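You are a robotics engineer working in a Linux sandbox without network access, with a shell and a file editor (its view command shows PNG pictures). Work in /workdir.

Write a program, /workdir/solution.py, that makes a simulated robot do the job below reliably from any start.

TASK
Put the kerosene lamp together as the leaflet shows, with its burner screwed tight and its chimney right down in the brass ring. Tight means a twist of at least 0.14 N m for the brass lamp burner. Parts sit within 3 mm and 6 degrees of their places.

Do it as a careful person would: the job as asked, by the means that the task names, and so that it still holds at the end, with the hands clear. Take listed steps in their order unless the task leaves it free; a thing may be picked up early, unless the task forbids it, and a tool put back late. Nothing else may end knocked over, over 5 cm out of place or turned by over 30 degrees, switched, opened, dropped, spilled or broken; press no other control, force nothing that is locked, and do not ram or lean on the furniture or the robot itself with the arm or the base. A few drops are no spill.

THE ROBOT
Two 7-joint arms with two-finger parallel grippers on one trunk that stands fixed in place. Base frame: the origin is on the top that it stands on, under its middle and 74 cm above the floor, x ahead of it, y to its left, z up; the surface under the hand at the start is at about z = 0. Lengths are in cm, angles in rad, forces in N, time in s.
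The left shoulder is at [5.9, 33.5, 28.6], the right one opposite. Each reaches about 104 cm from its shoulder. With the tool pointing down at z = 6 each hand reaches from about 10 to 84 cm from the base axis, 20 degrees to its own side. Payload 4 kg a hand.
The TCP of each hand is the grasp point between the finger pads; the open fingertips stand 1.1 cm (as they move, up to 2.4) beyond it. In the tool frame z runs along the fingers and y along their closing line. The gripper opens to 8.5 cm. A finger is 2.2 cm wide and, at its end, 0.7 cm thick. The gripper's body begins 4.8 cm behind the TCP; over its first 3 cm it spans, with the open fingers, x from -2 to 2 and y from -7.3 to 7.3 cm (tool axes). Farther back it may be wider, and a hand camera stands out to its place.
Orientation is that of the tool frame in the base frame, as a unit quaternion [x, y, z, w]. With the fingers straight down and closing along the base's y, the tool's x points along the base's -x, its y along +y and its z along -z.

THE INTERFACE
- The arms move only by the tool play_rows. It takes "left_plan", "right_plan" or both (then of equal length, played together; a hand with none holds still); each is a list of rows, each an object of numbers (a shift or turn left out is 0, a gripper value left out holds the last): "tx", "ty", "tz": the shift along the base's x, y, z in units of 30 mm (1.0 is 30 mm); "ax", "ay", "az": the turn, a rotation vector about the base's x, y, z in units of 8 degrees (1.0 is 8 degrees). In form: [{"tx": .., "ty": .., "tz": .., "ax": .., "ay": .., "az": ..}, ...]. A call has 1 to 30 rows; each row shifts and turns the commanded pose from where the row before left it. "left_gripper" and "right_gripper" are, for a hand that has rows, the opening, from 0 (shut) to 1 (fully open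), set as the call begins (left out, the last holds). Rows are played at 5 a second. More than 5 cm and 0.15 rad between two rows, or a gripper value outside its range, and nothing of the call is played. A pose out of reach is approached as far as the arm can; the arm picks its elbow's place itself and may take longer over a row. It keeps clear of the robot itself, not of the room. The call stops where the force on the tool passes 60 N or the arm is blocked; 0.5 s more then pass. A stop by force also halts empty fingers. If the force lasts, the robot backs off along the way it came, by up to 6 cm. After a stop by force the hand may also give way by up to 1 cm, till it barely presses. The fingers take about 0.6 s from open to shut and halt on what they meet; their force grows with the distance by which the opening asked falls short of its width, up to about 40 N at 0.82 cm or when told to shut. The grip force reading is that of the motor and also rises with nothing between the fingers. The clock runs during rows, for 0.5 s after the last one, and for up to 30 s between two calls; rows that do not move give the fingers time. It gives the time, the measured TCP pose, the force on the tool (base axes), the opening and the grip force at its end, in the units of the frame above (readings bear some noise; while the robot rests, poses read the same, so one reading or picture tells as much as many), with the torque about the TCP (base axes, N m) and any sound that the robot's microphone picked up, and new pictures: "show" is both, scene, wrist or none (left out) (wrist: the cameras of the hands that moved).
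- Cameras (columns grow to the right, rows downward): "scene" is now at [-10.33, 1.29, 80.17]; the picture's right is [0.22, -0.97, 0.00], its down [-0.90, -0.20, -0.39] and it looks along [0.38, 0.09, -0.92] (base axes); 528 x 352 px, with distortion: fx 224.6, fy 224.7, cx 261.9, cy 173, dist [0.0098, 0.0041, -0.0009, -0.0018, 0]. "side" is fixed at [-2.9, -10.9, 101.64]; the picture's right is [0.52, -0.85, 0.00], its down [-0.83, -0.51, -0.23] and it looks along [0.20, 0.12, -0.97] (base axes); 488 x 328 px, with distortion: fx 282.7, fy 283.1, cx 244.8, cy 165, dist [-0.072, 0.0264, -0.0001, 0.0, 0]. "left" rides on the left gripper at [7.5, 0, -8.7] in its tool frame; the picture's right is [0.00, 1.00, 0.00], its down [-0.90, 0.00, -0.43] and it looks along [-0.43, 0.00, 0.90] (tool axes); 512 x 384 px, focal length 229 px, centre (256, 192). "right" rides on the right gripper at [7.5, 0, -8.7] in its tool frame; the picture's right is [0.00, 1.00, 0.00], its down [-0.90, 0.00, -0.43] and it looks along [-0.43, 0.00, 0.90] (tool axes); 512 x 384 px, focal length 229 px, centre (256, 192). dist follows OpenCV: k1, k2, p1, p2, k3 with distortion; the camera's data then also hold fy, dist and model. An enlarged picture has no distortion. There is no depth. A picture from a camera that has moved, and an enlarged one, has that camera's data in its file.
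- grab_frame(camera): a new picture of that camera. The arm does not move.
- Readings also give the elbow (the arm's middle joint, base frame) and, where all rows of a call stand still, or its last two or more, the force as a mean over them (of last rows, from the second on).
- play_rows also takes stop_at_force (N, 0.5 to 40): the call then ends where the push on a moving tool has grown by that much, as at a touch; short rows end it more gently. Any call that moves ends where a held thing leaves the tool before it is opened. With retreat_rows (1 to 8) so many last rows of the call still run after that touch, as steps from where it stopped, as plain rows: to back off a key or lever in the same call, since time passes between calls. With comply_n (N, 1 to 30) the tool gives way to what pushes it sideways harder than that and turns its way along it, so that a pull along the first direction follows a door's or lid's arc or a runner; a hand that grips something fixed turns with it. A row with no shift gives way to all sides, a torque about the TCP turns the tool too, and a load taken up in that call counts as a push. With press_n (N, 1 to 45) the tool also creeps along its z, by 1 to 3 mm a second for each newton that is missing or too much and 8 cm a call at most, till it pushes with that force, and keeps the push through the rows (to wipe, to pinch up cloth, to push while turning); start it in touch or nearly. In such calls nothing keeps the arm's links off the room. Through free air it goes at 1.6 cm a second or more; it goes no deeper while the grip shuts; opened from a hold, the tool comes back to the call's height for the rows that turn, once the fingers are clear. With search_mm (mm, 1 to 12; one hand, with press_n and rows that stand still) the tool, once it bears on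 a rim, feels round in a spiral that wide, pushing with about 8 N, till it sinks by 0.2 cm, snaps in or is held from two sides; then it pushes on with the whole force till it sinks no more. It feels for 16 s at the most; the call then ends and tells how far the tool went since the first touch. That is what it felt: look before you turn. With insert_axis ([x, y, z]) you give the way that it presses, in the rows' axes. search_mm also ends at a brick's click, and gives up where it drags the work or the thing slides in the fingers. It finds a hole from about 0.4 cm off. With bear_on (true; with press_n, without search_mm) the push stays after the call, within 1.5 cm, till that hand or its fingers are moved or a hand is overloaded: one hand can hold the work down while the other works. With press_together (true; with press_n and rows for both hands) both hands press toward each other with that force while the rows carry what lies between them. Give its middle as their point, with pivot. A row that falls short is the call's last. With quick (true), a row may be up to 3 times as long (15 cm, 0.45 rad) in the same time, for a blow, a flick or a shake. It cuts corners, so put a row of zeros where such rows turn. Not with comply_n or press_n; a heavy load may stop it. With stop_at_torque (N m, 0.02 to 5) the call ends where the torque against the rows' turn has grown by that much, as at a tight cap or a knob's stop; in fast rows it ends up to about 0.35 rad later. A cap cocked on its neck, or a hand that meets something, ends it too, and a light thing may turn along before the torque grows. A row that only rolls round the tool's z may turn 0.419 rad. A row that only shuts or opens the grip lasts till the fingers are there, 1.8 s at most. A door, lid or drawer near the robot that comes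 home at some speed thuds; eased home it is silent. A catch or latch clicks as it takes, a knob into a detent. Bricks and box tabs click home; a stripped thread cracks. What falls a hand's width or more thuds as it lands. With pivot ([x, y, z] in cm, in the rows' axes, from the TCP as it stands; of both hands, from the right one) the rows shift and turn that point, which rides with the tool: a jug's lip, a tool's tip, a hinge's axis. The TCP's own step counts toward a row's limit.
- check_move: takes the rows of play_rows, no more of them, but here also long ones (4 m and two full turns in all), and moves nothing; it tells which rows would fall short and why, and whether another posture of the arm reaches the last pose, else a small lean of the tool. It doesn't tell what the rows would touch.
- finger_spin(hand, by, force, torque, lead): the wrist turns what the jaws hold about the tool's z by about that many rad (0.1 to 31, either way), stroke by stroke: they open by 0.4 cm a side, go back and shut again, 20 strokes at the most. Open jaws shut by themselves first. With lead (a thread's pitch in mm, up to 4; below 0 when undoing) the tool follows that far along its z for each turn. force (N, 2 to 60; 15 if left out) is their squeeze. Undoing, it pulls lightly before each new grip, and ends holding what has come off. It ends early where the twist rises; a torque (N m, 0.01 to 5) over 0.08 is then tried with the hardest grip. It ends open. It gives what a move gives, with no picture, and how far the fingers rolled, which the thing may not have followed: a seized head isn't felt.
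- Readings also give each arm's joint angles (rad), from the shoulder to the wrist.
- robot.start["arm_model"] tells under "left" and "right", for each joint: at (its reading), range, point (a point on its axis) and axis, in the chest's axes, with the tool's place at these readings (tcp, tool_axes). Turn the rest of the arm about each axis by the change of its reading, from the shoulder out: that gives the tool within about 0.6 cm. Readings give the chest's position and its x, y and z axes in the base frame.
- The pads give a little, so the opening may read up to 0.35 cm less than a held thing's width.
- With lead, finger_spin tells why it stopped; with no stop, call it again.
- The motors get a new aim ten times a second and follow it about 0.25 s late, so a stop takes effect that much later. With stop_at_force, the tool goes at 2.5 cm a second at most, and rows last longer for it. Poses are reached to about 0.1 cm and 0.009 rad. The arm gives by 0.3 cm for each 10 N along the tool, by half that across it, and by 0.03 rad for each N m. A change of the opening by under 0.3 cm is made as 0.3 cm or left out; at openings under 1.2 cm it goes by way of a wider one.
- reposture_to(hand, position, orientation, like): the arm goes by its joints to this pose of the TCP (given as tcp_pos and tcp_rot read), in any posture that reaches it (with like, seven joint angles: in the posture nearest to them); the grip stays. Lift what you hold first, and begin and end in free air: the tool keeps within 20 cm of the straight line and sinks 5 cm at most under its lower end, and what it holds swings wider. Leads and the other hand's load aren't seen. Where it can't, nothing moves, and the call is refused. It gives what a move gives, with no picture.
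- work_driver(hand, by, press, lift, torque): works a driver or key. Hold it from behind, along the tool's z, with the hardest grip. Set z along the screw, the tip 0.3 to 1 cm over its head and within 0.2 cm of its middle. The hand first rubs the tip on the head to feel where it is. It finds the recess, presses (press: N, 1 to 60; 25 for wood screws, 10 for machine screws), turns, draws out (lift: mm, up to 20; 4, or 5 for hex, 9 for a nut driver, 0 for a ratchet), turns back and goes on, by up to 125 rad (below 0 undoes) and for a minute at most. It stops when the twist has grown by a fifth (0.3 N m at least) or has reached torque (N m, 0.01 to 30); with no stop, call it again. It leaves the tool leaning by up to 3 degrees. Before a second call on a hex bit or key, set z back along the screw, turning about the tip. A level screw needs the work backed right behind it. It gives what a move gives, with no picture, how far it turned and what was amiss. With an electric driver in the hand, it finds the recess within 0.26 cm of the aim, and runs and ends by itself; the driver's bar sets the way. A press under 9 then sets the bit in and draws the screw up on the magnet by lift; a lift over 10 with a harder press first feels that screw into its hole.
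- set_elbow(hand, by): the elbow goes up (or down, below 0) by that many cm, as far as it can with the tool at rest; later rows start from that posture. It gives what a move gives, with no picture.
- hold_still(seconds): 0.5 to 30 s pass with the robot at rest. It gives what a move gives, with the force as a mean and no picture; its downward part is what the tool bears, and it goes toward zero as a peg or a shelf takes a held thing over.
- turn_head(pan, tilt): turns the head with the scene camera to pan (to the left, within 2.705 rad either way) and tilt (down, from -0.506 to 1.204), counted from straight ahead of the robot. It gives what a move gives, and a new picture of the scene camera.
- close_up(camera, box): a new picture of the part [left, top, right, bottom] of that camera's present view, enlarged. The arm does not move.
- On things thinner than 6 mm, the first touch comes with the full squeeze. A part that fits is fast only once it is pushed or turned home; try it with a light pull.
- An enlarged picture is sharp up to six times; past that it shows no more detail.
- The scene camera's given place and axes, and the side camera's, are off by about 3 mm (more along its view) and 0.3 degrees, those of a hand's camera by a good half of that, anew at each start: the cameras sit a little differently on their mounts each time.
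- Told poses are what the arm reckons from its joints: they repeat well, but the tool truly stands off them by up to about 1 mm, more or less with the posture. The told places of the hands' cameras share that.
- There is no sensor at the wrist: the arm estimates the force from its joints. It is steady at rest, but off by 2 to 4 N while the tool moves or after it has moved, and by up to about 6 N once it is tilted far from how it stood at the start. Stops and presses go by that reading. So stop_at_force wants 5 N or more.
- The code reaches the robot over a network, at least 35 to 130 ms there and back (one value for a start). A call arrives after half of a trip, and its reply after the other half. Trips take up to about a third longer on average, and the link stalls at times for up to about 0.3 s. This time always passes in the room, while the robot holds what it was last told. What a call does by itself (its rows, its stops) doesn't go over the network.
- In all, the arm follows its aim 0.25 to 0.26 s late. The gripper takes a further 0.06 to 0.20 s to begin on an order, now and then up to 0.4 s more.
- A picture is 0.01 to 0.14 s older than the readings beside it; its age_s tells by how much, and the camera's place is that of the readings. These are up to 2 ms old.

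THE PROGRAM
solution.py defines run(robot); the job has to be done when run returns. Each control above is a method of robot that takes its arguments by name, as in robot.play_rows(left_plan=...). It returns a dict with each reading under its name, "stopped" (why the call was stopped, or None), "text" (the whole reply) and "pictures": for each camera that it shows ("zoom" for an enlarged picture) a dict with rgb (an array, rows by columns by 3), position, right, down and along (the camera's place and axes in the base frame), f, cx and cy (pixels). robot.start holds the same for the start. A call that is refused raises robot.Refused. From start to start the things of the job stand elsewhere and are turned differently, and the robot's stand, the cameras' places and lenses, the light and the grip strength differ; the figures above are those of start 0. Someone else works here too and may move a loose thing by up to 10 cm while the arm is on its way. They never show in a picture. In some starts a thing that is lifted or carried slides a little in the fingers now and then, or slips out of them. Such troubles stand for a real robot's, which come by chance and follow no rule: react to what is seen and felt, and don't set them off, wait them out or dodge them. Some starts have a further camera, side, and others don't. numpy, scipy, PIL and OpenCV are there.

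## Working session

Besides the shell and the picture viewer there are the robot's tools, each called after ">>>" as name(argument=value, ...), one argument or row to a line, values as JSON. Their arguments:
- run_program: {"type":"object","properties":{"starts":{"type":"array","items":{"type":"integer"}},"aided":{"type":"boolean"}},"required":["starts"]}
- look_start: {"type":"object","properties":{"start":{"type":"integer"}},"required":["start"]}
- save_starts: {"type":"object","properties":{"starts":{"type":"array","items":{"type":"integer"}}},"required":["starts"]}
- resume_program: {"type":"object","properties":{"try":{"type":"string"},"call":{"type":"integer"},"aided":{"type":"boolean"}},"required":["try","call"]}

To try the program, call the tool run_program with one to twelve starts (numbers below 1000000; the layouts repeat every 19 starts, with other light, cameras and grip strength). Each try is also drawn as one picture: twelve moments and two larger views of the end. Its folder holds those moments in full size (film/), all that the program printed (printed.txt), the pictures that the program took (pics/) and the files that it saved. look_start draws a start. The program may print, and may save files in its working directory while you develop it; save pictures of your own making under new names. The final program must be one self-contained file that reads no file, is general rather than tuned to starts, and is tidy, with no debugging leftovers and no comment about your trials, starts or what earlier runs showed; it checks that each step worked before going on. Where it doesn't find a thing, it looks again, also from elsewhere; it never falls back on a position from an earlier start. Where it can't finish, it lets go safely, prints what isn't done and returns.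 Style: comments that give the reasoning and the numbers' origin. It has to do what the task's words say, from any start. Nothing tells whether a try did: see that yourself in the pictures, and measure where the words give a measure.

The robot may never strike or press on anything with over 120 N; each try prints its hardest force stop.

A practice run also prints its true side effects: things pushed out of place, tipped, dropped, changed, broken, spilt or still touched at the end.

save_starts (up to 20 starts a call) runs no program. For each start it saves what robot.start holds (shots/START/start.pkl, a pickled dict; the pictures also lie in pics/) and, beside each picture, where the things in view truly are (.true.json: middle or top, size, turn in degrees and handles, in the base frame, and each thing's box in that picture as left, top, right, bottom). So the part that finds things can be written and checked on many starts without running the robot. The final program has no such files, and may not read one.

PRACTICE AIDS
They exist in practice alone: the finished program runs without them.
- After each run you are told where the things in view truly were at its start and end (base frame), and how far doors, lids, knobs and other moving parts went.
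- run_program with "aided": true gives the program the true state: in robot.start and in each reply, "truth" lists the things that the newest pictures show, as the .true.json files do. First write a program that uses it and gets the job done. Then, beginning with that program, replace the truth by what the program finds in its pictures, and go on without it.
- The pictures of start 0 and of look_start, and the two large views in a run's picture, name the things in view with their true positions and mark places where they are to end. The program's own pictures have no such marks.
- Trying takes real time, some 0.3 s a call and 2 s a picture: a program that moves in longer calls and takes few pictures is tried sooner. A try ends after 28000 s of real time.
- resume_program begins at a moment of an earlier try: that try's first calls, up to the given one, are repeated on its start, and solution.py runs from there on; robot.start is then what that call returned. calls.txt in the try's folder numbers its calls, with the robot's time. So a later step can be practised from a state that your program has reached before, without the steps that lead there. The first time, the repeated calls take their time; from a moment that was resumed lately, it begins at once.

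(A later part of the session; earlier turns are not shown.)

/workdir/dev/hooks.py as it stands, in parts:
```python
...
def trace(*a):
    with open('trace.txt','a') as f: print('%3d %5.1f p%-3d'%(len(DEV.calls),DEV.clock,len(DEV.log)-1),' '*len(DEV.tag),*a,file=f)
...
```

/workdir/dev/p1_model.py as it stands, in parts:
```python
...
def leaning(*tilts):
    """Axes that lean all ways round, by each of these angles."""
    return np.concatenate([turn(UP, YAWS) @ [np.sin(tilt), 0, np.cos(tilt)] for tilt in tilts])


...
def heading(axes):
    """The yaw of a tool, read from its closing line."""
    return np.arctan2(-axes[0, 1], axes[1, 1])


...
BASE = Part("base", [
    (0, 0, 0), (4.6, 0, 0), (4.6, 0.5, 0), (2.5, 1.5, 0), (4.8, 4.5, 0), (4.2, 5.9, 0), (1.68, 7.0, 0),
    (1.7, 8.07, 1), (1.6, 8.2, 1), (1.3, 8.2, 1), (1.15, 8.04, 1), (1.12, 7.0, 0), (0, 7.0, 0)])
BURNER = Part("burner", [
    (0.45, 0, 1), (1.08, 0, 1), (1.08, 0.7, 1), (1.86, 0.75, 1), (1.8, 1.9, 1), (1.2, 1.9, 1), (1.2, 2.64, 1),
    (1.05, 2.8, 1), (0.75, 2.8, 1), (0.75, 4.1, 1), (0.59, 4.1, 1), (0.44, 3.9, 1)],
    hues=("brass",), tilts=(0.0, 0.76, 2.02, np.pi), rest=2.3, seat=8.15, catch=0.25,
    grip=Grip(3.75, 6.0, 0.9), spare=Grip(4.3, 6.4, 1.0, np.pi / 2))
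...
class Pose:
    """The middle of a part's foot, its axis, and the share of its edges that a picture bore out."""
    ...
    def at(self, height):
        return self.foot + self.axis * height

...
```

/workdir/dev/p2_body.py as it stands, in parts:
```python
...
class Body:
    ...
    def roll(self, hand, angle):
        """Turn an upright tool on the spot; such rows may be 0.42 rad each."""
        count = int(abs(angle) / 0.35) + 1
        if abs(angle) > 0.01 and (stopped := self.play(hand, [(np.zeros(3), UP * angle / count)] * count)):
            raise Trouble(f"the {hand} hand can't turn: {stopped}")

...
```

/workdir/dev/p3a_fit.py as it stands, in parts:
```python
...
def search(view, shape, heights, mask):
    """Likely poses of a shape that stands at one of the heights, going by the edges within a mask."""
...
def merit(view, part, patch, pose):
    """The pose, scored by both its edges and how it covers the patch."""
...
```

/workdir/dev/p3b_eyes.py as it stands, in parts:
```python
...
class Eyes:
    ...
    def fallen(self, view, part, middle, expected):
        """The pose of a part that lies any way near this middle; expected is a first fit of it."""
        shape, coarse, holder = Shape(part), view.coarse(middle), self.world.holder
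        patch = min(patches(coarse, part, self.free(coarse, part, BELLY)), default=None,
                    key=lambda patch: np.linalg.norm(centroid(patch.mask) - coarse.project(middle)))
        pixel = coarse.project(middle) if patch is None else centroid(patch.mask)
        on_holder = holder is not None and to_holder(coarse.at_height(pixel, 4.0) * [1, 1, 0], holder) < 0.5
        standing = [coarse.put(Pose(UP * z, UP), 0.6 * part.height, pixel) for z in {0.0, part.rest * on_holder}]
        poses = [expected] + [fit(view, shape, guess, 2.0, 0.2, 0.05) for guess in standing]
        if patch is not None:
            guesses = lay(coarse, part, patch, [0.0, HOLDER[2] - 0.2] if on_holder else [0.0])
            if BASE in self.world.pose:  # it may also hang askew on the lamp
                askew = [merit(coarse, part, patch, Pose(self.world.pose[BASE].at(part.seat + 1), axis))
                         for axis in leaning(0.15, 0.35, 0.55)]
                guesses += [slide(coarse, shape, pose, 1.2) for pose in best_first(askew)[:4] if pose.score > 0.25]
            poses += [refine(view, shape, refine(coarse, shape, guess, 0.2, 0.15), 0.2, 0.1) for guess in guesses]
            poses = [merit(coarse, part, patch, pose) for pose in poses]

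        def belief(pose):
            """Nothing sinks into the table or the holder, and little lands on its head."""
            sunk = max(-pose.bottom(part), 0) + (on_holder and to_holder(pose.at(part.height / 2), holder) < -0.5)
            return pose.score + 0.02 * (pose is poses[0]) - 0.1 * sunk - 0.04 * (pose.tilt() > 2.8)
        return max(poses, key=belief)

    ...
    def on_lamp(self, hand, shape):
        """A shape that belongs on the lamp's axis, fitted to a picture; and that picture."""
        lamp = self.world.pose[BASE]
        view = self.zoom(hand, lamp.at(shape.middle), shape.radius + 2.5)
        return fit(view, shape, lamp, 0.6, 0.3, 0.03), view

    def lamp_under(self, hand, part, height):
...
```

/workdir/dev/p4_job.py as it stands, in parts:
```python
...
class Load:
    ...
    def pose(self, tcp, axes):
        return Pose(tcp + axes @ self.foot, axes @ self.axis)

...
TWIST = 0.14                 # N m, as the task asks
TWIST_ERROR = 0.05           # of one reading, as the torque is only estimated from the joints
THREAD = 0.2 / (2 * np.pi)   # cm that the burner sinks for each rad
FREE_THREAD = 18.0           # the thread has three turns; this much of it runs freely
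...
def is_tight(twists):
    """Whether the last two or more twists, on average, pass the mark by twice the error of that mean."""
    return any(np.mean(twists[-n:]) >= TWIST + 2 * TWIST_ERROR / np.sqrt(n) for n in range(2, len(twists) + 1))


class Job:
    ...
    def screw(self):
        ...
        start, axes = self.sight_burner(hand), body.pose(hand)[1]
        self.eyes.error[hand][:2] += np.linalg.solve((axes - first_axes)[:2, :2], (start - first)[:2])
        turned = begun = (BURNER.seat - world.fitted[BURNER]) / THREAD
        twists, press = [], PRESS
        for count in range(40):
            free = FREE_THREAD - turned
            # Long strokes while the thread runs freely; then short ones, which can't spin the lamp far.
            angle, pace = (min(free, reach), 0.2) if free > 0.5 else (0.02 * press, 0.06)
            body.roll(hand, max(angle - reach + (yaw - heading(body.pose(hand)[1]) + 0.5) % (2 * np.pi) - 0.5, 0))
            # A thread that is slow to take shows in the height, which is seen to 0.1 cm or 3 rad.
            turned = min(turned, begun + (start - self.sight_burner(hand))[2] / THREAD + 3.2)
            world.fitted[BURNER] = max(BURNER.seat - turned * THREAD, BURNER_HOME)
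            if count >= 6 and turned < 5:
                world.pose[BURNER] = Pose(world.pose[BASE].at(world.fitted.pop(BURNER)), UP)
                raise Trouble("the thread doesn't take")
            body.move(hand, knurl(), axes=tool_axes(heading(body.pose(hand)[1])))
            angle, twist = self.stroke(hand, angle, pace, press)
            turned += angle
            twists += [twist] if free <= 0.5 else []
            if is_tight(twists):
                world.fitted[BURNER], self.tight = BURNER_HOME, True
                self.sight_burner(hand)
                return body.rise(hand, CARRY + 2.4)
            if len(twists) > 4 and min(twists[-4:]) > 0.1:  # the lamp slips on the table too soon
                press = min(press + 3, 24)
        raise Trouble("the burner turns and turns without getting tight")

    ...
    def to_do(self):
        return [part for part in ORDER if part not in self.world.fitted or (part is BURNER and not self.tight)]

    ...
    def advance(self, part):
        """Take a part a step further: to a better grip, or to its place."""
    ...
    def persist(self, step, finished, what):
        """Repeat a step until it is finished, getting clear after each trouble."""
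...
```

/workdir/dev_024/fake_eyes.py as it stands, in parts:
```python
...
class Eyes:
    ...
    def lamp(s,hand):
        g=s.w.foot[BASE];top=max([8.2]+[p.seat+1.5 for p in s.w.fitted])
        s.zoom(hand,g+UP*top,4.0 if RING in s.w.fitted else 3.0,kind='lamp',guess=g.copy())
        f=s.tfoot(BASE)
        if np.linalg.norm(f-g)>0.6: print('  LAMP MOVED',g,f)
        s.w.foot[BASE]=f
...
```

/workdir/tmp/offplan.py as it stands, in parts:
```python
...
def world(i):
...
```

```bash
cd /workdir && python3 - <<'E'
import glob,re,numpy as np
free=[];per=[]
for f in sorted(glob.glob('runs/*/trace.txt')):
    v=[(float(a),float(t)) for a,t in re.findall(r'asked ([\d.]+) turned [-\d.]+ twist ([-\d.]+)',open(f).read())]
    l=[t for a,t in v if a>0.5][:-1]
    if len(l)>2: free+=l;per.append((np.mean(l),np.std(l,ddof=1)))
free=np.array(free);per=np.array(per)
print(len(free),free.mean(),free.std(),np.percentile(free,[1,5,50,95,99]),free.max())
print(per.mean(0),per.std(0),per.max(0))
E
grep -h "twists" runs/0{19,20,21,22,23,25}*/printed.txt | head -60
```

```text
325 0.021753846153846155 0.02043378105696603 [-0.04   -0.01    0.02    0.05    0.0676] 0.1
[0.02177324 0.01812289] [0.00821294 0.01022664] [0.036      0.06107373]
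twists [] t 218.5 cpu 12
twists [] t 242.7 cpu 20
twists [] t 180.2 cpu 14
twists [] t 264.2 cpu 15
twists [] t 213.4 cpu 13
twists [] t 764.0 cpu 185
twists [] t 177.5 cpu 12
twists [] t 169.6 cpu 13
twists [] t 205.6 cpu 13
twists [] t 122.8 cpu 9
twists [] t 561.7 cpu 129
twists [] t 242.3 cpu 15
twists [0.06, 0.31, 0.25] t 419.0 cpu 13
twists [0.02, 0.14, 0.23, 0.18, 0.3, 0.17, 0.28, 0.4] t 334.5 cpu 10
twists [0.02, 0.17, 0.16, 0.42, 0.31] t 310.6 cpu 9
twists [0.07, 0.16, 0.31, 0.32] t 344.5 cpu 12
twists [-0.08, 0.09, 0.23, 0.26] t 313.7 cpu 8
twists [0.19, 0.17, 0.29, 0.3] t 332.0 cpu 9
twists [0.08, 0.25, 0.23] t 292.3 cpu 8
twists [0.03, 0.13, 0.25, 0.27] t 296.3 cpu 8
twists [0.01, 0.13, 0.26, 0.35] t 293.1 cpu 8
twists [0.03, 0.05, 0.22, 0.23] t 320.7 cpu 9
twists [0.03, 0.2, 0.26] t 304.8 cpu 8
twists [0.01, 0.07, -0.05, 0.04, 0.3, 0.36] t 321.7 cpu 8
twists [] t 230.3 cpu 16
twists [] t 423.1 cpu 38
twists [] t 281.1 cpu 23
twists [] t 432.0 cpu 39
twists [] t 258.1 cpu 27
twists [] t 248.7 cpu 26
twists [] t 296.5 cpu 23
twists [] t 352.1 cpu 32
twists [] t 284.4 cpu 21
twists [] t 263.5 cpu 22
twists [] t 337.4 cpu 29
twists [] t 219.4 cpu 13
twists [0.01, 0.24, 0.28] t 390.2 cpu 12
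twists [0.1, 0.3, 0.22] t 410.8 cpu 13
twists [-0.09, -0.03, 0.1, 0.26, 0.23] t 597.0 cpu 30
twists [0.04, 0.13, 0.24, 0.28] t 388.1 cpu 14
```

```bash
cd /workdir && cp -r dev dev_028 && python3 - <<'E'
p='dev/p4_job.py';s=open(p).read()
s=s.replace('''TWIST_ERROR = 0.05           # of one reading, as the torque is only estimated from the joints
''','''TWIST_ERROR = 0.04           # of one reading, as the torque is only estimated from the joints
''')
s=s.replace('''    """Whether the last two or more twists, on average, pass the mark by twice the error of that mean."""
    return any(np.mean(twists[-n:]) >= TWIST + 2 * TWIST_ERROR / np.sqrt(n) for n in range(2, len(twists) + 1))
''','''    """Whether the mean of two or more of the last six twists passes the mark by twice its error.

    The highest count: a stroke that ends as the pads ride off a corner of the knurl holds nothing.
    """
    best = sorted(twists[-6:], reverse=True)
    return any(np.mean(best[:n]) >= TWIST + 2 * TWIST_ERROR / np.sqrt(n) for n in range(2, len(best) + 1))
''')
s=s.replace('''            body.roll(hand, max(angle - reach + (yaw - heading(body.pose(hand)[1]) + 0.5) % (2 * np.pi) - 0.5, 0))
''','''            # Go back only when the range is used up, so that the pads don't meet the same corner each time.
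            used = (yaw - heading(body.pose(hand)[1]) + 0.5) % (2 * np.pi) - 0.5
            if used + angle > reach:
                body.roll(hand, used)
''')
s=s.replace('''if len(twists) > 4 and min(twists[-4:]) > 0.1:  # the lamp slips on the table too soon''','''if len(twists) > 4 and np.median(twists[-4:]) > 0.1:  # the lamp slips on the table too soon''')
open(p,'w').write(s)
E
cat dev/drops.py | head -60; cat dev/upsets.py
```

```text
# ======== development only: let go of parts on purpose, to practise the recovery
import zlib
class DROP: rows=None;rng=None;done=set();parts=()
_play=Body.play
def play(self,hand,steps,opening=None,**o):
    job=DEV.job
    if DROP.rows is not None and job.load and opening is None and not o:
        if len(steps)>DROP.rows:
            k=DROP.rows;DROP.rows=None
            if k: _play(self,hand,steps[:k])
            trace('DROP',job.load.part.name,'at',job.load.pose(*self.pose(hand)).foot)
            _play(self,hand,[(a/2,b/2) for a,b in steps[k:k+1]]*2,self.gap(hand)+1.0)
            _play(self,hand,[STILL],0)
            return 'stopped: the held thing left the tool'
        DROP.rows-=len(steps)
    return _play(self,hand,steps,opening,**o)
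Body.play=play
_pick=Job.pick
def pick(self,part):
    if part in DROP.parts and part not in DROP.done:
        DROP.rows=int(DROP.rng.choice([3,4,5,6,9,11,13]));DROP.done.add(part)
    return _pick(self,part)
Job.pick=pick
_init=Job.__init__
def init(self,robot):
    DEV.job=self;_init(self,robot)
    DROP.rng=np.random.default_rng(zlib.crc32(repr(robot.start['right_joint angles']+list(robot.start['pictures']['scene']['position'])).encode())+SEED)
    DROP.parts=[ORDER[i] for i in sorted(DROP.rng.choice(POOL,NDROP,replace=False))];print('drops',[p.name for p in DROP.parts])
Job.__init__=init
def quick_do(self):
    self.persist(self.prepare, lambda: self.world.leaflet is not None, "room")
    ok=set()
    def step(part):
        self.survey((BASE,part))
        if self.load is None: self.pick(part)
        if not self.load.for_lamp: return self.set_aside()
        load=self.load;cost,axes=self.planner.placing(load,heading(self.body.pose(load.hand)[1]))
        self.body.travel(load.hand,self.planner.over_lamp(load,axes)[0],axes,load)
        good=self.measure_load();tilt=np.degrees(self.load.pose(*self.body.pose(load.hand)).tilt())
        trace('RESULT',part.name,good,tilt,tr(part))
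        if not good or tilt>8: self.load.for_lamp=False;raise Trouble('bad hold')
        ok.add(part);print('recovered',part.name,'t',DEV.clock);self.set_aside()
    for part in DROP.parts:
        try: self.persist(lambda:step(part),lambda:part in ok,part.name)
        except Trouble as e:
            print(e)
            if self.load: self.set_aside()
            self.world.fitted.setdefault(part,0) if 0 else None
if QUICK: Job.do=quick_do

# ======== development only: wrong beliefs and sloppy releases, to practise the recovery
import zlib
class UP_: rng=None;plan={}
def _vec(a,b):
    return turn(UP,UP_.rng.uniform(0,7))[:,0]*UP_.rng.uniform(a,b)
def once(key):
    if UP_.plan.pop(key,None): trace('UPSET',key);return True
_init=Job.__init__
def init(self,robot):
    DEV.job=self;_init(self,robot)
    r=UP_.rng=np.random.default_rng(zlib.crc32(repr(robot.start['right_joint angles']+list(robot.start['pictures']['scene']['position'])).encode())+SEED)
    names=[p.name for p in ORDER]
    UP_.plan={('base',str(r.choice(names+['screw']))):1,('holder',str(r.choice(names[:2]))):1}
    for n in r.choice(names,2,replace=False): UP_.plan['sloppy',str(n)]=1
    print('upsets',list(UP_.plan))
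Job.__init__=init
def free_shift(w,parts):
    for _ in range(200):
        v=_vec(3,10)
        if all(w.distance(w.pose[p].foot+v+UP,(*parts,HOLDER) if BASE not in parts else parts)>p.radius+2 for p in parts): return v
    return 0*UP
_sol=Job.set_on_lamp
def sol(self):
    w=self.world
    if once(('base',self.load.part.name)): w.pose[BASE].foot=w.pose[BASE].foot+free_shift(w,(BASE,))
    return _sol(self)
Job.set_on_lamp=sol
_scr=Job.screw
def scr(self):
    w=self.world
    if once(('base','screw')): w.pose[BASE].foot=w.pose[BASE].foot+free_shift(w,(BASE,))
    return _scr(self)
Job.screw=scr
_pk=Job.pick
def pk(self,part):
    w=self.world
    if once(('holder',part.name)):
        ps=[p for p in (BURNER,WICK) if p in w.pose];v=free_shift(w,ps)
        for p in ps: w.pose[p].foot=w.pose[p].foot+v
        w.holder[:2]+=v[:2]
    return _pk(self,part)
Job.pick=pk
_rel=Job.release
def rel(self):
    l=self.load
    if l.for_lamp and once(('sloppy',l.part.name)):
        b=self.body;t=b.pose(l.hand)[0];up=self.world.lamp_top()+.3-l.pose(*b.pose(l.hand)).foot[2] if l.part in(BURNER,WICK) else {RING:1.6,DOME:1.4,CHIMNEY:1.8}[l.part]
        v=_vec(*{BURNER:(.3,.6),WICK:(.15,.3),RING:(.3,.6),DOME:(.4,.7),CHIMNEY:(.4,.8)}[l.part]);trace('  by',v,up)
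        b.move(l.hand,t+UP*up);b.feel(l.hand,v);b.feel(l.hand,-UP*.4)
    return _rel(self)
Job.release=rel
```

```bash
cd /workdir && cat tmp/redo.py; sed -n '/UPSET.*sloppy/,$p' runs/026_start37/trace.txt | cut -c1-220 | head -40
```

```text
from e2 import *
# replays Eyes.examine on logged pictures: run:pic ...
ims=[]
for a in sys.argv[1:]:
    r,i=a.split(':');m=logs(r)[int(i)];m['id']=a;e=eyes(r,m);tag=[t for t in m['tag'] if t[0]=='examine'][-1][1]
    part=PN[tag[1]];e.touched={part};v=View(m['pic']);e.zoom=lambda *a:v
    p=e.examine(tag[0],part,Pose(*tag[2]));im=bgr(m)
    cs,_=cv2.findContours(silhouette(v,part,p).astype(np.uint8),cv2.RETR_EXTERNAL,cv2.CHAIN_APPROX_NONE);cv2.drawContours(im,cs,-1,(0,0,255),2);ims.append(im)
    print(a,part.name,'%.2f tilt %.0f (%s)'%(p.score,np.degrees(p.tilt()),m['truth'][NAMES[part]]['tilt']),p.at(part.height/2)-tmid(m,part))
mont(ims,4,'/workdir/tmp/a.png',.7)
 37  52.7 p17    UPSET ('sloppy', 'burner')
 37  52.7 p17      by [-0.25 -0.44  0.  ] 0.4106540358315023
 40  55.8 p17    release ('tcp', array([24.91, 11.7 , 11.42]), 'foot', array([25.  , 11.84,  8.19]), 'F', [1.5, -1.4, 1.2])
 43  58.3 p18     on_lamp -> base 0.20 foot [25.14 12.09 -0.53] tilt 0.3 ERR [-0.1  -0.01 -0.53] ttilt 0
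 43  58.3 p18    seated -> (np.False_, '0.26', array([-0.03,  0.08, -0.2 ]), [('burner', [25.2, 12.2, 10.0], 41, -83.0)])
 43  58.3 p18    TROUBLE in set_on_lamp the burner doesn't sit on its seat
 43  58.3 p18   withdraw 
 44  60.6 p18    park ('right',)
 45  65.8 p18    park ('right', np.float64(-0.0))
 47  66.8 p19    examine -> scene burner 0.62 foot [30.91 15.08  0.8 ] tilt 44.5 ERR [ 4.57  2.01 -7.73] ttilt 41 guess 0.26
 47  66.8 p19    picking -> ('burner', 'left', 'yaw 0.65 lean 0.00', False, '')
 49  74.3 p20     examine -> left burner 0.09 foot [29.13 15.4   0.75] tilt 44.7 ERR [ 2.79  2.32 -7.79] ttilt 41 guess 0.62
 49  74.3 p20     TROUBLE in confirm the burner isn't where it was
 49  74.3 p20   withdraw 
 50  75.8 p20    park ('left',)
 51  82.2 p20    park ('left', np.float64(0.0))
 53  83.2 p21    examine -> left burner 0.17 foot [29.59 15.25  0.81] tilt 44.4 ERR [ 3.23  2.2  -7.72] ttilt 41 guess 0.62
 57  83.2 p25    tiles -> ('left', 4)
 58  83.2 p26    examine -> left wick 0.24 foot [12.39 14.59  0.61] tilt 1.0 ERR [-0.37 -1.02  0.01] ttilt 0 guess 0.52
 59  83.2 p27    examine -> left wick 0.11 foot [16.58 25.69  0.6 ] tilt 0.6 ERR [ 3.88 10.13  0.  ] ttilt 0 guess 0.34
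 60  83.2 p28    examine -> left wick 0.14 foot [15.77 24.98  0.61] tilt 1.0 ERR [3.02 9.42 0.01] ttilt 0 guess 0.34
 61  83.2 p29    examine -> scene burner 0.64 foot [30.87 15.07  0.84] tilt 44.2 ERR [ 4.54  2.   -7.69] ttilt 41 guess 0.62
 62  83.2 p30    examine -> scene wick 0.54 foot [13.14 16.25  0.66] tilt 1.7 ERR [0.35 0.6  0.06] ttilt 0 guess 0.52
 68  83.2 p36    tiles -> ('scene', 6)
 69  83.2 p37    examine -> scene wick 0.55 foot [13.17 16.24  0.67] tilt 1.8 ERR [0.36 0.59 0.07] ttilt 0 guess 0.59
 70  83.2 p38    examine -> scene wick 0.18 foot [25.48 19.47  0.6 ] tilt 1.1 ERR [12.84  3.83 -0.  ] ttilt 0 guess 0.33
 71  83.2 p39    examine -> scene wick 0.13 foot [ 9.15 12.95  0.6 ] tilt 1.1 ERR [-3.62 -2.68 -0.  ] ttilt 0 guess 0.33
 71  83.2 p39    picking -> ('burner', 'right', 'yaw -2.49 lean 0.09', False, '')
 73  93.3 p40     examine -> right burner 0.14 foot [29.59 15.78  0.79] tilt 43.7 ERR [ 3.27  2.72 -7.73] ttilt 41 guess 0.64
 73  93.3 p40     TROUBLE in confirm the burner isn't where it was
 73  93.3 p40   withdraw 
 74  94.9 p40    park ('right',)
 75 100.3 p40    park ('right', np.float64(-0.0))
 77 101.3 p41    examine -> right burner 0.15 foot [27.97 12.63  0.  ] tilt 0.6 ERR [ 2.79  0.44 -7.95] ttilt 41 guess 0.64
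 81 101.3 p45    tiles -> ('right', 4)
 82 101.3 p46    examine -> right burner 0.54 foot [21.62 22.34  0.88] tilt 48.5 ERR [-4.81  9.21 -7.76] ttilt 41 guess 0.56
 83 101.3 p47    examine -> right burner 0.51 foot [21.62 22.33  0.89] tilt 48.3 ERR [-4.8   9.2  -7.74] ttilt 41 guess 0.32
 84 101.3 p48    examine -> right burner 0.52 foot [21.12 21.96  0.76] tilt 41.6 ERR [-5.02  8.77 -7.71] ttilt 41 guess 0.32
 85 101.3 p49    examine -> right wick 0.61 foot [12.47 15.69  0.64] tilt 0.3 ERR [-0.21  0.09  0.04] ttilt 0 guess 0.55
 85 101.3 p49    picking -> ('burner', 'right', 'yaw 0.65 lean -0.45', False, '')
```

```bash
cd /workdir && python3 - <<'E'
p='dev/p3b_eyes.py';s=open(p).read()
old='''                askew = [merit(coarse, part, patch, Pose(self.world.pose[BASE].at(part.seat + 1), axis))
                         for axis in leaning(0.15, 0.35, 0.55)]
'''
new='''                lamp = self.world.pose[BASE]
                askew = [merit(coarse, part, patch, Pose(lamp.at(part.seat + max(pivot, 1)) - axis * pivot, axis))
                         for pivot in (0, part.height / 2) for axis in leaning(0.15, 0.35, 0.55, 0.75)]
'''
assert old in s
s=s.replace(old,new).replace("# it may also hang askew on the lamp","# it may also hang askew on the lamp, by its foot or by its middle")
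open(p,'w').write(s)
E
dev/mk.sh p1_model.py p2_body.py p3a_fit.py p3b_eyes.py p4_job.py; head -20 tmp/e2.py; cd tmp; python3 redo.py 026_start37:19 026_start37:29 026_start37:46 026_start37:47 026_start37:48 026_start37:20 026_start37:40 026_start37:41
```

```text
import sys,os;os.environ['SRC']='p1_model p2_body p3a_fit p3b_eyes'
sys.path.insert(0,'/workdir/tmp')
from data import *
import time
for f in os.environ['SRC'].split(): exec(open(f'/workdir/dev/{f}.py').read())
np.set_printoptions(precision=2,suppress=True,linewidth=200)
NAMES={BASE:'green lamp base',BURNER:'brass lamp burner',WICK:'lamp wick',RING:'brass chimney ring',DOME:'steel flame dome',CHIMNEY:'glass lamp chimney'}
PN={p.name:p for p in NAMES}
def tmid(m,part):
    t=m['truth'][NAMES[part]];c=np.array(t['centre'],float)
    if part is BASE: c[:2]+=1.7*np.array([np.cos(np.radians(t['yaw'])),np.sin(np.radians(t['yaw']))])
    return c
def logs(r): return pickle.load(open(glob.glob(f'/workdir/runs/{r.replace("_","_start")}/log.pkl')[0],'rb'))[0]
def eyes(r,m,poses=True):
    s=pickle.load(open(f'/workdir/shots/{int(r.split("_")[1])%19}/start.pkl','rb'))
    w=World({h:Arm(s,h) for h in HANDS});w.table=m['table'];w.leaflet=m['leaflet'];w.holder=m.get('holder')
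    if poses: w.pose={PN[k]:Pose(*v) for k,v in m['pose'].items()};w.fitted={PN[k]:z for k,z in m['fitted'].items()};w.lost={PN[k]:Pose(*v) for k,v in m.get('lost',{}).items()}
    b=Body.__new__(Body);b.world=w;b.now=m['now'];e=Eyes.__new__(Eyes);e.body=b;e.world=w;e.touched=set();return e
def masked(e,v):
    k=things(v,e.free(v,BASE));im=v.picture['rgb'][:,:,::-1].copy();im[k==0]//=3;return imTraceback (most recent call last):
  File "/workdir/tmp/redo.py", line 5, in <module>
    r,i=a.split(':');m=logs(r)[int(i)];m['id']=a;e=eyes(r,m);tag=[t for t in m['tag'] if t[0]=='examine'][-1][1]
                       ~~~~^^^
  File "/workdir/tmp/e2.py", line 13, in logs
    def logs(r): return pickle.load(open(glob.glob(f'/workdir/runs/{r.replace("_","_start")}/log.pkl')[0],'rb'))[0]
                                         ~~~~~~~~~~~~~~~~~~~~~~~~~~~~~~~~~~~~~~~~~~~~~~~~~~~~~~~~~~~~~^^^
IndexError: list index out of range
```

```bash
cd /workdir/tmp; python3 redo.py 026_37:19 026_37:29 026_37:46 026_37:47 026_37:48 026_37:20 026_37:40 026_37:41
```

```text
026_37:19 burner 0.62 tilt 44 (41) [ 4.57  2.01 -7.73]
026_37:29 burner 0.69 tilt 41 (41) [0.22 0.52 0.2 ]
026_37:46 burner 0.74 tilt 41 (41) [-0.19  0.11  0.18]
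026_37:47 burner 0.68 tilt 41 (41) [-0.15  0.04  0.24]
026_37:48 burner 0.68 tilt 41 (41) [-0.14  0.01  0.26]
026_37:20 burner 0.09 tilt 45 (41) [ 2.79  2.32 -7.79]
026_37:40 burner 0.15 tilt 44 (41) [ 3.29  2.43 -7.81]
026_37:41 burner 0.15 tilt 0 (41) [ 2.76  0.48 -7.96]
```

View /workdir/tmp/a.png

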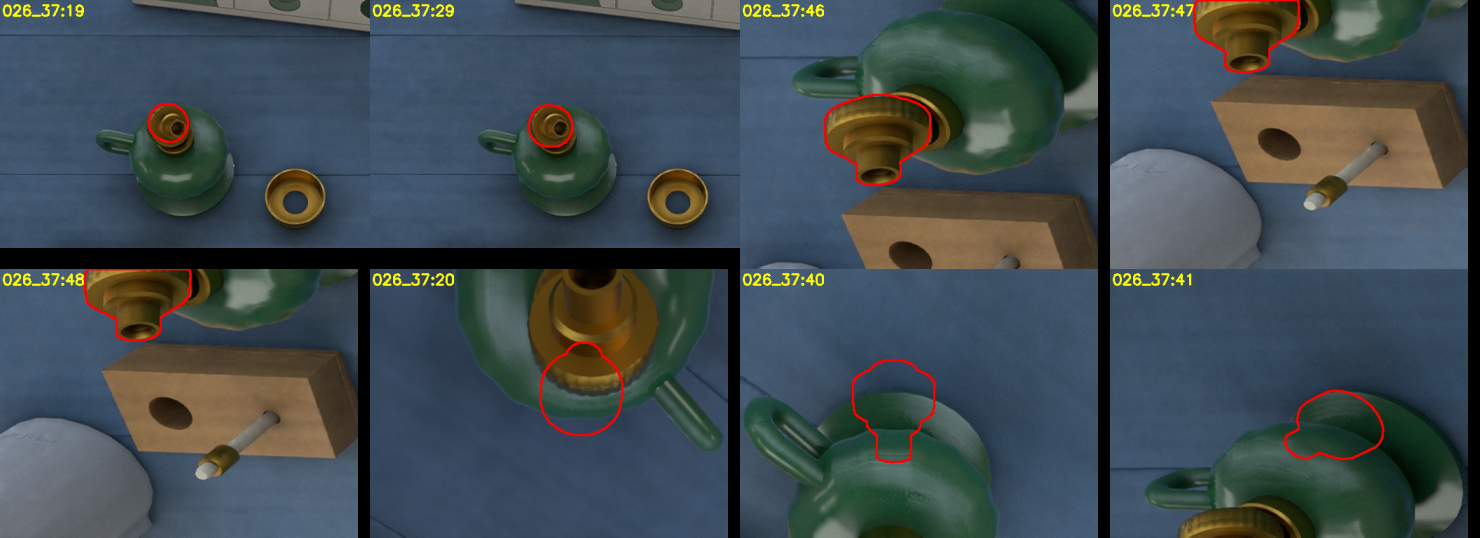

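```bash
cd /workdir/tmp; python3 replay.py rp4.pkl >/dev/null 2>&1; python3 cmp.py rp3.pkl rp4.pkl | tail -12; cd ..; cat > dev/only_screw.py <<'E'

def _do(self):
    self.persist(self.prepare, lambda: self.world.leaflet is not None, "room")
    self.persist(lambda: self.advance(BURNER), lambda: BURNER not in self.to_do(), 'burner')
Job.do=_do
E
dev/mk.sh p1_model.py p2_body.py p3a_fit.py p3b_eyes.py p4_job.py hooks.py only_screw.py
```

```text
Counter({'none': 204, 'good': 199, 'miss': 22, 'FALSE': 10, 'weak': 5}) median err 0.29 mean score 0.723
Counter({'none': 204, 'good': 199, 'miss': 22, 'FALSE': 10, 'weak': 5}) median err 0.29 mean score 0.723
```

>>> run_program(
  starts=[19,30,23,26,36,29,22,28],
  aided=true,
)

```text
start 19: the program ran to its end; ended at 215 s after 121 calls; force stops 0; side effects: none; picture: runs/029_start19/film.png
truly, at the start (base frame, cm): green lamp base middle [21.5, 14.2, 4.1], turned -50.0 degrees; lamp wick middle [21.9, 30.0, 4.4], turned -98.0 degrees; brass chimney ring middle [18.8, -3.0, 1.0], turned -40.0 degrees; steel flame dome middle [0.7, 24.2, 1.6], turned -175.0 degrees; glass lamp chimney middle [16.2, -22.7, 7.0], turned 48.0 degrees; brass lamp burner middle [22.7, 36.0, 4.4], turned -98.0 degrees; leaflet middle [48.2, 8.0, 13.3], turned -86.0 degrees; wooden parts holder middle [22.3, 33.0, 1.5], turned -98.0 degrees
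truly, at the end (base frame, cm): green lamp base middle [21.9, 14.2, 4.1], turned -72.0 degrees; lamp wick middle [21.9, 30.0, 4.4], turned -98.0 degrees; brass chimney ring middle [18.8, -3.0, 1.0], turned -40.0 degrees; steel flame dome middle [0.7, 24.2, 1.6], turned -175.0 degrees; glass lamp chimney middle [16.2, -22.7, 7.0], turned 48.0 degrees; brass lamp burner middle [22.5, 12.6, 9.6], turned -119.0 degrees; wooden parts holder middle [22.3, 33.0, 1.5], turned -98.0 degrees
Not done: wick, ring, dome, chimney
twists [0.01, 0.12, 0.21, 0.18, 0.1, 0.44] t 214.7 cpu 8

start 30: the program ran to its end; ended at 172 s after 98 calls; force stops 0; side effects: none; picture: runs/029_start30/film.png
truly, at the start (base frame, cm): green lamp base middle [24.8, 12.1, 4.1], turned -180.0 degrees; lamp wick middle [27.1, 49.0, 4.4], turned -94.0 degrees; brass chimney ring middle [10.5, 7.8, 1.0], turned -119.0 degrees; steel flame dome middle [36.0, 64.7, 1.6], turned -57.0 degrees; glass lamp chimney middle [21.7, -8.6, 7.0], turned 26.0 degrees; brass lamp burner middle [27.5, 55.0, 4.4], turned -94.0 degrees; wooden parts holder middle [27.3, 52.0, 1.5], turned -94.0 degrees; leaflet middle [49.3, 30.8, 13.3], turned -89.0 degrees
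truly, at the end (base frame, cm): green lamp base middle [24.9, 12.1, 4.1], turned 177.0 degrees; lamp wick middle [27.1, 49.0, 4.4], turned -93.0 degrees; brass chimney ring middle [10.5, 7.8, 1.0], turned -119.0 degrees; steel flame dome middle [36.0, 64.7, 1.6], turned -57.0 degrees; glass lamp chimney middle [21.7, -8.6, 7.0], turned 26.0 degrees; brass lamp burner middle [23.2, 12.2, 9.6], turned -95.0 degrees; leaflet middle [49.3, 30.8, 13.3], turned -89.0 degrees
Not done: wick, ring, dome, chimney
twists [0.16, 0.26] t 171.7 cpu 7

start 23: the program ran to its end; ended at 177 s after 100 calls; force stops 0; side effects: none; picture: runs/029_start23/film.png
truly, at the start (base frame, cm): green lamp base middle [22.1, 9.8, 4.1], turned 38.0 degrees; lamp wick middle [21.5, 28.6, 4.4], turned -119.0 degrees; brass chimney ring middle [19.7, -11.8, 1.0], turned 111.0 degrees; steel flame dome middle [38.1, 28.4, 1.6], turned 124.0 degrees; glass lamp chimney middle [28.9, -25.4, 7.0], turned -49.0 degrees; brass lamp burner middle [24.4, 33.8, 4.4], turned -119.0 degrees; leaflet middle [53.6, 16.4, 13.3], turned -88.0 degrees; wooden parts holder middle [23.0, 31.2, 1.5], turned -119.0 degrees
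truly, at the end (base frame, cm): green lamp base middle [22.1, 10.3, 4.1], turned 32.0 degrees; lamp wick middle [21.5, 28.6, 4.4], turned -119.0 degrees; brass chimney ring middle [19.7, -11.8, 1.0], turned 111.0 degrees; steel flame dome middle [38.1, 28.4, 1.6], turned 124.0 degrees; glass lamp chimney middle [28.9, -25.4, 7.0], turned -49.0 degrees; brass lamp burner middle [23.5, 11.2, 9.6], turned -124.0 degrees; wooden parts holder middle [22.9, 31.2, 1.5], turned -119.0 degrees
Not done: wick, ring, dome, chimney
twists [0.26, 0.28] t 177.0 cpu 7

start 26: the program ran to its end; ended at 190 s after 106 calls; force stops 0; side effects: none; picture: runs/029_start26/film.png
truly, at the start (base frame, cm): green lamp base middle [27.9, 24.8, 4.1], turned 50.0 degrees; lamp wick middle [36.1, 40.2, 4.4], turned -97.0 degrees; brass chimney ring middle [7.2, -14.2, 1.0], turned 77.0 degrees; steel flame dome middle [18.6, 12.1, 1.6], turned 126.0 degrees; glass lamp chimney middle [28.7, -23.9, 7.0], turned 118.0 degrees; brass lamp burner middle [36.8, 46.1, 4.4], turned -97.0 degrees; leaflet middle [51.4, 10.2, 13.3], turned -102.0 degrees; wooden parts holder middle [36.5, 43.2, 1.5], turned -97.0 degrees
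truly, at the end (base frame, cm): green lamp base middle [28.4, 26.1, 4.1], turned 64.0 degrees; lamp wick middle [36.2, 40.2, 4.4], turned -97.0 degrees; brass chimney ring middle [7.2, -14.2, 1.0], turned 77.0 degrees; steel flame dome middle [18.6, 12.1, 1.6], turned 126.0 degrees; glass lamp chimney middle [28.7, -23.9, 7.0], turned 118.0 degrees; brass lamp burner middle [29.2, 27.6, 9.6], turned -74.0 degrees; wooden parts holder middle [36.5, 43.2, 1.5], turned -97.0 degrees
Not done: wick, ring, dome, chimney
twists [0.13, 0.15, 0.27] t 190.0 cpu 7

start 36: the program ran to its end; ended at 183 s after 100 calls; force stops 0; side effects: none; picture: runs/029_start36/film.png
truly, at the start (base frame, cm): green lamp base middle [39.6, -24.9, 4.1], turned -28.0 degrees; lamp wick middle [9.9, -12.3, 4.4], turned -7.0 degrees; brass chimney ring middle [24.4, -34.2, 1.0], turned 22.0 degrees; steel flame dome middle [24.8, -17.2, 1.6], turned -39.0 degrees; glass lamp chimney middle [34.4, -50.5, 7.0], turned -119.0 degrees; brass lamp burner middle [4.0, -11.6, 4.4], turned -7.0 degrees; leaflet middle [49.6, -2.8, 13.3], turned -54.0 degrees
truly, at the end (base frame, cm): green lamp base middle [39.1, -24.9, 4.1], turned -29.0 degrees; lamp wick middle [9.9, -12.3, 4.4], turned -8.0 degrees; brass chimney ring middle [24.4, -34.2, 1.0], turned 22.0 degrees; steel flame dome middle [24.8, -17.2, 1.6], turned -39.0 degrees; glass lamp chimney middle [34.4, -50.5, 7.0], turned -119.0 degrees; brass lamp burner middle [40.6, -25.8, 9.6], turned 96.0 degrees
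Not done: wick, ring, dome, chimney
twists [0.21, 0.24] t 182.9 cpu 6

start 29: the program ran to its end; ended at 254 s after 150 calls; force stops 0; side effects: none; picture: runs/029_start29/film.png
truly, at the start (base frame, cm): green lamp base middle [16.7, -19.5, 4.1], turned 2.0 degrees; lamp wick middle [7.5, 12.2, 4.4], turned -93.0 degrees; brass chimney ring middle [26.9, -5.7, 1.0], turned 146.0 degrees; steel flame dome middle [11.8, -5.8, 1.6], turned -114.0 degrees; glass lamp chimney middle [32.0, -33.5, 7.0], turned -179.0 degrees; brass lamp burner middle [7.8, 18.2, 4.4], turned -93.0 degrees; leaflet middle [47.5, -0.9, 13.3], turned -80.0 degrees
truly, at the end (base frame, cm): green lamp base middle [16.9, -19.3, 4.1], turned -4.0 degrees; lamp wick middle [7.5, 12.2, 4.4], turned -93.0 degrees; brass chimney ring middle [26.9, -5.7, 1.0], turned 146.0 degrees; steel flame dome middle [11.8, -5.8, 1.6], turned -114.0 degrees; glass lamp chimney middle [32.0, -33.5, 7.0], turned -179.0 degrees; brass lamp burner middle [18.6, -19.5, 9.6], turned 65.0 degrees
Not done: wick, ring, dome, chimney
twists [0.03, 0.03, 0.01, 0.02, 0.02, 0.02, 0.03, 0.21, 0.26] t 253.8 cpu 8

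start 22: the program ran to its end; ended at 220 s after 169 calls; force stops 0; side effects: none; picture: runs/029_start22/film.png
truly, at the start (base frame, cm): green lamp base middle [20.8, -1.9, 4.1], turned 7.0 degrees; lamp wick middle [17.3, 22.3, 4.4], turned -90.0 degrees; brass chimney ring middle [41.1, -14.2, 1.0], turned 57.0 degrees; steel flame dome middle [8.5, -2.8, 1.6], turned 65.0 degrees; glass lamp chimney middle [17.9, -18.4, 7.0], turned 70.0 degrees; brass lamp burner middle [17.2, 28.3, 4.4], turned -90.0 degrees; leaflet middle [41.3, 14.7, 13.3], turned -95.0 degrees
truly, at the end (base frame, cm): green lamp base middle [20.8, -1.4, 4.1], turned -5.0 degrees; lamp wick middle [17.3, 22.3, 4.4], turned -90.0 degrees; brass chimney ring middle [41.1, -14.2, 1.0], turned 57.0 degrees; steel flame dome middle [8.5, -2.8, 1.6], turned 65.0 degrees; glass lamp chimney middle [17.9, -18.4, 7.0], turned 70.0 degrees; brass lamp burner middle [22.5, -1.5, 9.6], turned -101.0 degrees; leaflet middle [41.3, 14.7, 13.3], turned -95.0 degrees
Not done: wick, ring, dome, chimney
twists [0.02, 0.09, 0.26, 0.25] t 219.8 cpu 13

start 28: the program ran to its end; ended at 210 s after 119 calls; force stops 0; side effects: none; picture: runs/029_start28/film.png
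truly, at the start (base frame, cm): green lamp base middle [21.5, -12.0, 4.1], turned -62.0 degrees; lamp wick middle [28.8, 25.5, 4.4], turned -70.0 degrees; brass chimney ring middle [21.7, -27.3, 1.0], turned -38.0 degrees; steel flame dome middle [24.7, 5.9, 1.6], turned -154.0 degrees; glass lamp chimney middle [22.4, -44.6, 7.0], turned 148.0 degrees; brass lamp burner middle [26.8, 31.1, 4.4], turned -70.0 degrees; leaflet middle [44.5, -13.4, 13.3], turned -92.0 degrees
truly, at the end (base frame, cm): green lamp base middle [21.9, -12.2, 4.1], turned -69.0 degrees; lamp wick middle [28.8, 25.5, 4.4], turned -70.0 degrees; brass chimney ring middle [21.7, -27.3, 1.0], turned -38.0 degrees; steel flame dome middle [24.7, 5.9, 1.6], turned -154.0 degrees; glass lamp chimney middle [22.4, -44.6, 7.0], turned 148.0 degrees; brass lamp burner middle [22.5, -13.8, 9.6], turned -15.0 degrees; leaflet middle [44.5, -13.4, 13.3], turned -92.0 degrees; wooden parts holder middle [27.8, 28.3, 1.5], turned -70.0 degrees
Not done: wick, ring, dome, chimney
twists [0.05, 0.02, 0.2, 0.23] t 209.5 cpu 11
```

```bash
cd /workdir; for n in 19 30 23 26 36 29 22 28; do echo "== $n"; grep -E "sight_burner|stroke" runs/029_start$n/trace.txt | python3 -c "
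import sys,re
out=[]
for l in sys.stdin:
    if 'sight_burner' in l:
        m=re.findall(r'\], (\d+), (-?[\d.]+)\)',l)
        if len(m)==2: out.append('[b%d r%d]'%(float(m[0][1]),(float(m[1][1])-float(m[0][1])+180)%360-180))
    else:
        m=re.search(r'asked ([\d.]+) turned (\S+) twist (\S+)',l)
        if m: out.append('%s:%s'%(m[1],m[3]))
print(' '.join(out[-15:]))"; done; cut -c1-230 runs/029_start26/trace.txt | sed -n 8,60p
```

```text
== 19
[b-50 r139] 2.51:0.01 [b-51 r-6] 0.30:0.01 [b-51 r-24] 0.30:0.12 [b-51 r-29] 0.30:0.21 [b-51 r-45] 0.30:0.18 [b-63 r-47] 0.30:0.10 [b-63 r-47] 0.36:0.44 [b-72 r-47]
== 30
[b-180 r-97] 3.10:0.05 [b-179 r83] 3.10:0.01 [b-179 r-98] 3.10:0.03 [b-180 r83] 3.10:0.04 [b-179 r-97] 2.50:0.03 [b-179 r117] 0.30:0.16 [b-180 r101] 0.30:0.26 [b177 r88]
== 23
[b38 r15] 3.10:0.03 [b37 r-163] 3.10:0.03 [b38 r15] 3.10:0.04 [b37 r-164] 3.10:0.02 [b37 r16] 2.50:0.03 [b37 r-129] 0.30:0.26 [b37 r-146] 0.30:0.28 [b32 r-156]
== 26
[b51 r-148] 3.10:0.02 [b51 r32] 3.10:0.04 [b51 r-147] 3.10:0.04 [b51 r32] 2.50:0.07 [b50 r-112] 0.30:0.13 [b65 r-129] 0.30:0.15 [b65 r-138] 0.30:0.27 [b64 r-138]
== 36
[b-28 r-65] 3.10:0.01 [b-28 r114] 3.10:-0.05 [b-29 r-65] 3.10:0.01 [b-29 r115] 3.10:-0.01 [b-29 r-65] 2.53:0.06 [b-29 r148] 0.30:0.21 [b-29 r132] 0.30:0.24 [b-29 r125]
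== 29
[b3 r-180] 0.30:0.01 [b3 r163] 0.30:0.02 [b3 r146] 0.30:0.02 [b3 r129] 0.30:0.02 [b3 r112] 0.30:0.03 [b3 r95] 0.30:0.21 [b3 r79] 0.30:0.26 [b-4 r69]
== 22
[b7 r96] 3.10:0.04 [b7 r-84] 3.10:0.03 [b7 r96] 2.51:0.02 [b7 r-50] 0.30:0.02 [b7 r-67] 0.30:0.09 [b7 r-80] 0.30:0.26 [b7 r-93] 0.30:0.25 [b-5 r-96]
== 28
[b-62 r-112] 3.10:0.03 [b-62 r68] 3.10:0.03 [b-62 r-112] 2.51:0.02 [b-62 r102] 0.30:0.05 [b-62 r85] 0.30:0.02 [b-62 r78] 0.30:0.20 [b-62 r62] 0.30:0.23 [b-69 r54]
 19  26.0 p9     examine -> scene ring 0.68 foot [  7.57 -14.38  -0.02] tilt 0.0 ERR [ 0.37 -0.18 -0.07] ttilt 0 guess 0.91
 20  26.0 p10    examine -> scene chimney 0.79 foot [ 29.14 -24.07  -0.04] tilt 0.0 ERR [ 0.44 -0.17 -0.04] ttilt 0 guess 0.70
 21  26.0 p11    examine -> scene dome 0.70 foot [18.77 11.93  0.15] tilt 0.0 ERR [ 0.17 -0.17  0.15] ttilt 0 guess 0.64
 22  26.0 p12    examine -> scene burner 0.64 foot [36.97 46.25  2.23] tilt 0.0 ERR [ 0.17  0.15 -0.12] ttilt 0 guess 0.59
 23  26.0 p13    examine -> scene wick 0.52 foot [36.32 40.29  0.61] tilt 0.7 ERR [0.19 0.07 0.01] ttilt 0 guess 0.46
 23  26.0 p13    picking -> ('burner', 'left', 'yaw -1.83 lean 0.00', True, '')
 25  34.9 p14     examine -> left burner 0.63 foot [37.01 46.26  2.63] tilt 0.0 ERR [0.21 0.16 0.28] ttilt 0 guess 0.64
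 28  39.9 p15     examine -> left burner 0.64 foot [36.99 46.21  2.17] tilt 0.0 ERR [ 0.19  0.11 -0.18] ttilt 0 guess 0.63
 32  47.1 p15   pick -> ('gap', 3.76)
 34  50.1 p16    held -> burner 0.79 foot [28.41 22.42 15.39] tilt 0.6 ERR [ 0.23  0.01 -0.06] ttilt 1 off [ 0.15 -0.08 -0.09] gap 3.76
 35  50.1 p17     examine -> left base 0.89 foot [29.16 26.14 -0.05] tilt 0.0 ERR [ 0.17  0.04 -0.05] ttilt 0 guess 0.69
 37  54.8 p17    stopped: stopped in row 8 (left hand): the force on the tool changed by as much as was asked; the c
 37  54.8 p17    release ('tcp', array([29.05, 26.16, 11.37]), 'foot', array([29.23, 26.12,  8.03]), 'F', [1.1, -3.5, 2.6])
 40  57.4 p18     on_lamp -> base 0.67 foot [29.24 26.22 -0.02] tilt 0.2 ERR [ 0.17  0.09 -0.02] ttilt 0
 40  57.4 p18    seated -> (True, '0.67', array([-0.07, -0.02, -0.  ]), [('burner', [29.0, 26.1, 10.2], 0, -91.0)])
 40  57.4 p18   screw 
 44  68.9 p19    on_lamp -> base 0.21 foot [28.89 26.3  -0.72] tilt 0.1 ERR [-0.18  0.17 -0.72] ttilt 0
 45  68.9 p20     examine -> right base 0.79 foot [29.1  26.2   0.02] tilt 0.0 ERR [0.03 0.07 0.02] ttilt 0 guess 0.89
 48  72.5 p21    sight_burner -> (array([29.08, 26.23,  8.16]), array([0.08, 0.13, 0.01]), [('base', [28.0, 24.8, 4.1], 0, 51.0), ('burner', [29.0, 26.1, 10.2], 0, -91.0)])
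 50  76.2 p22    sight_burner -> (array([28.92, 26.24,  8.12]), array([-0.08,  0.14, -0.03]), [('base', [28.0, 24.8, 4.1], 0, 51.0), ('burner', [29.0, 26.1, 10.2], 0, -91.0)])
 51  76.2 p23    sight_burner -> (array([28.98, 26.25,  8.13]), array([-0.02,  0.15, -0.02]), [('base', [28.0, 24.8, 4.1], 0, 51.0), ('burner', [29.0, 26.1, 10.2], 0, -91.0)])
 55  86.4 p23    stroke -> asked 3.10 turned 3.10 twist 0.04 press 15.0 z 10.54
 57  89.9 p24    sight_burner -> (array([28.88, 26.29,  7.96]), array([-0.12,  0.09, -0.09]), [('base', [28.0, 24.8, 4.1], 0, 51.0), ('burner', [29.0, 26.2, 10.1], 0, 83.0)])
 61 100.1 p24    stroke -> asked 3.10 turned 3.10 twist 0.05 press 15.0 z 10.81
 63 103.7 p25    sight_burner -> (array([29.  , 26.31,  7.92]), array([ 0.  ,  0.11, -0.03]), [('base', [28.0, 24.8, 4.1], 0, 51.0), ('burner', [29.0, 26.2, 10.0], 0, -97.0)])
 67 113.3 p25    stroke -> asked 3.10 turned 3.10 twist 0.02 press 15.0 z 10.60
 69 116.9 p26    sight_burner -> (array([29.01, 26.34,  7.78]), array([-0.09,  0.14, -0.07]), [('base', [28.0, 24.9, 4.1], 0, 51.0), ('burner', [29.1, 26.2, 9.9], 0, 83.0)])
 73 127.2 p26    stroke -> asked 3.10 turned 3.10 twist 0.04 press 15.0 z 10.65
 75 130.8 p27    sight_burner -> (array([29.  , 26.34,  7.73]), array([-0.1 ,  0.14, -0.02]), [('base', [28.0, 24.9, 4.1], 0, 51.0), ('burner', [29.1, 26.2, 9.8], 0, -96.0)])
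 79 140.8 p27    stroke -> asked 3.10 turned 3.10 twist 0.04 press 15.0 z 10.34
 81 144.4 p28    sight_burner -> (array([29.03, 26.41,  7.61]), array([-0.07,  0.11, -0.04]), [('base', [28.0, 25.0, 4.1], 0, 51.0), ('burner', [29.1, 26.3, 9.7], 0, 83.0)])
 85 155.2 p28    stroke -> asked 2.50 turned 2.50 twist 0.07 press 15.0 z 10.38
 86 155.2 p29    sight_burner -> (array([29.1 , 26.49,  7.55]), array([-0.  ,  0.09,  0.  ]), [('base', [28.0, 25.1, 4.1], 0, 50.0), ('burner', [29.1, 26.4, 9.6], 0, -62.0)])
 90 161.8 p29    stroke -> asked 0.30 turned 0.30 twist 0.13 press 15.0 z 9.56
 92 165.1 p30    sight_burner -> (array([29.25, 27.83,  7.52]), array([-0.05,  0.13, -0.03]), [('base', [28.6, 26.2, 4.1], 0, 65.0), ('burner', [29.3, 27.7, 9.6], 0, -64.0)])
 96 171.1 p30    stroke -> asked 0.30 turned 0.29 twist 0.15 press 15.0 z 9.67
 97 171.1 p31    sight_burner -> (array([29.21, 27.71,  7.51]), array([ 0.01,  0.11, -0.04]), [('base', [28.5, 26.0, 4.1], 0, 65.0), ('burner', [29.2, 27.6, 9.6], 0, -73.0)])
101 177.5 p31    stroke -> asked 0.30 turned 0.29 twist 0.27 press 15.0 z 9.52
102 177.5 p32    sight_burner -> (array([29.16, 27.73,  7.51]), array([-0.04,  0.13, -0.04]), [('base', [28.4, 26.1, 4.1], 0, 64.0), ('burner', [29.2, 27.6, 9.6], 0, -74.0)])
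103 179.1 p32   park ('right',)
```

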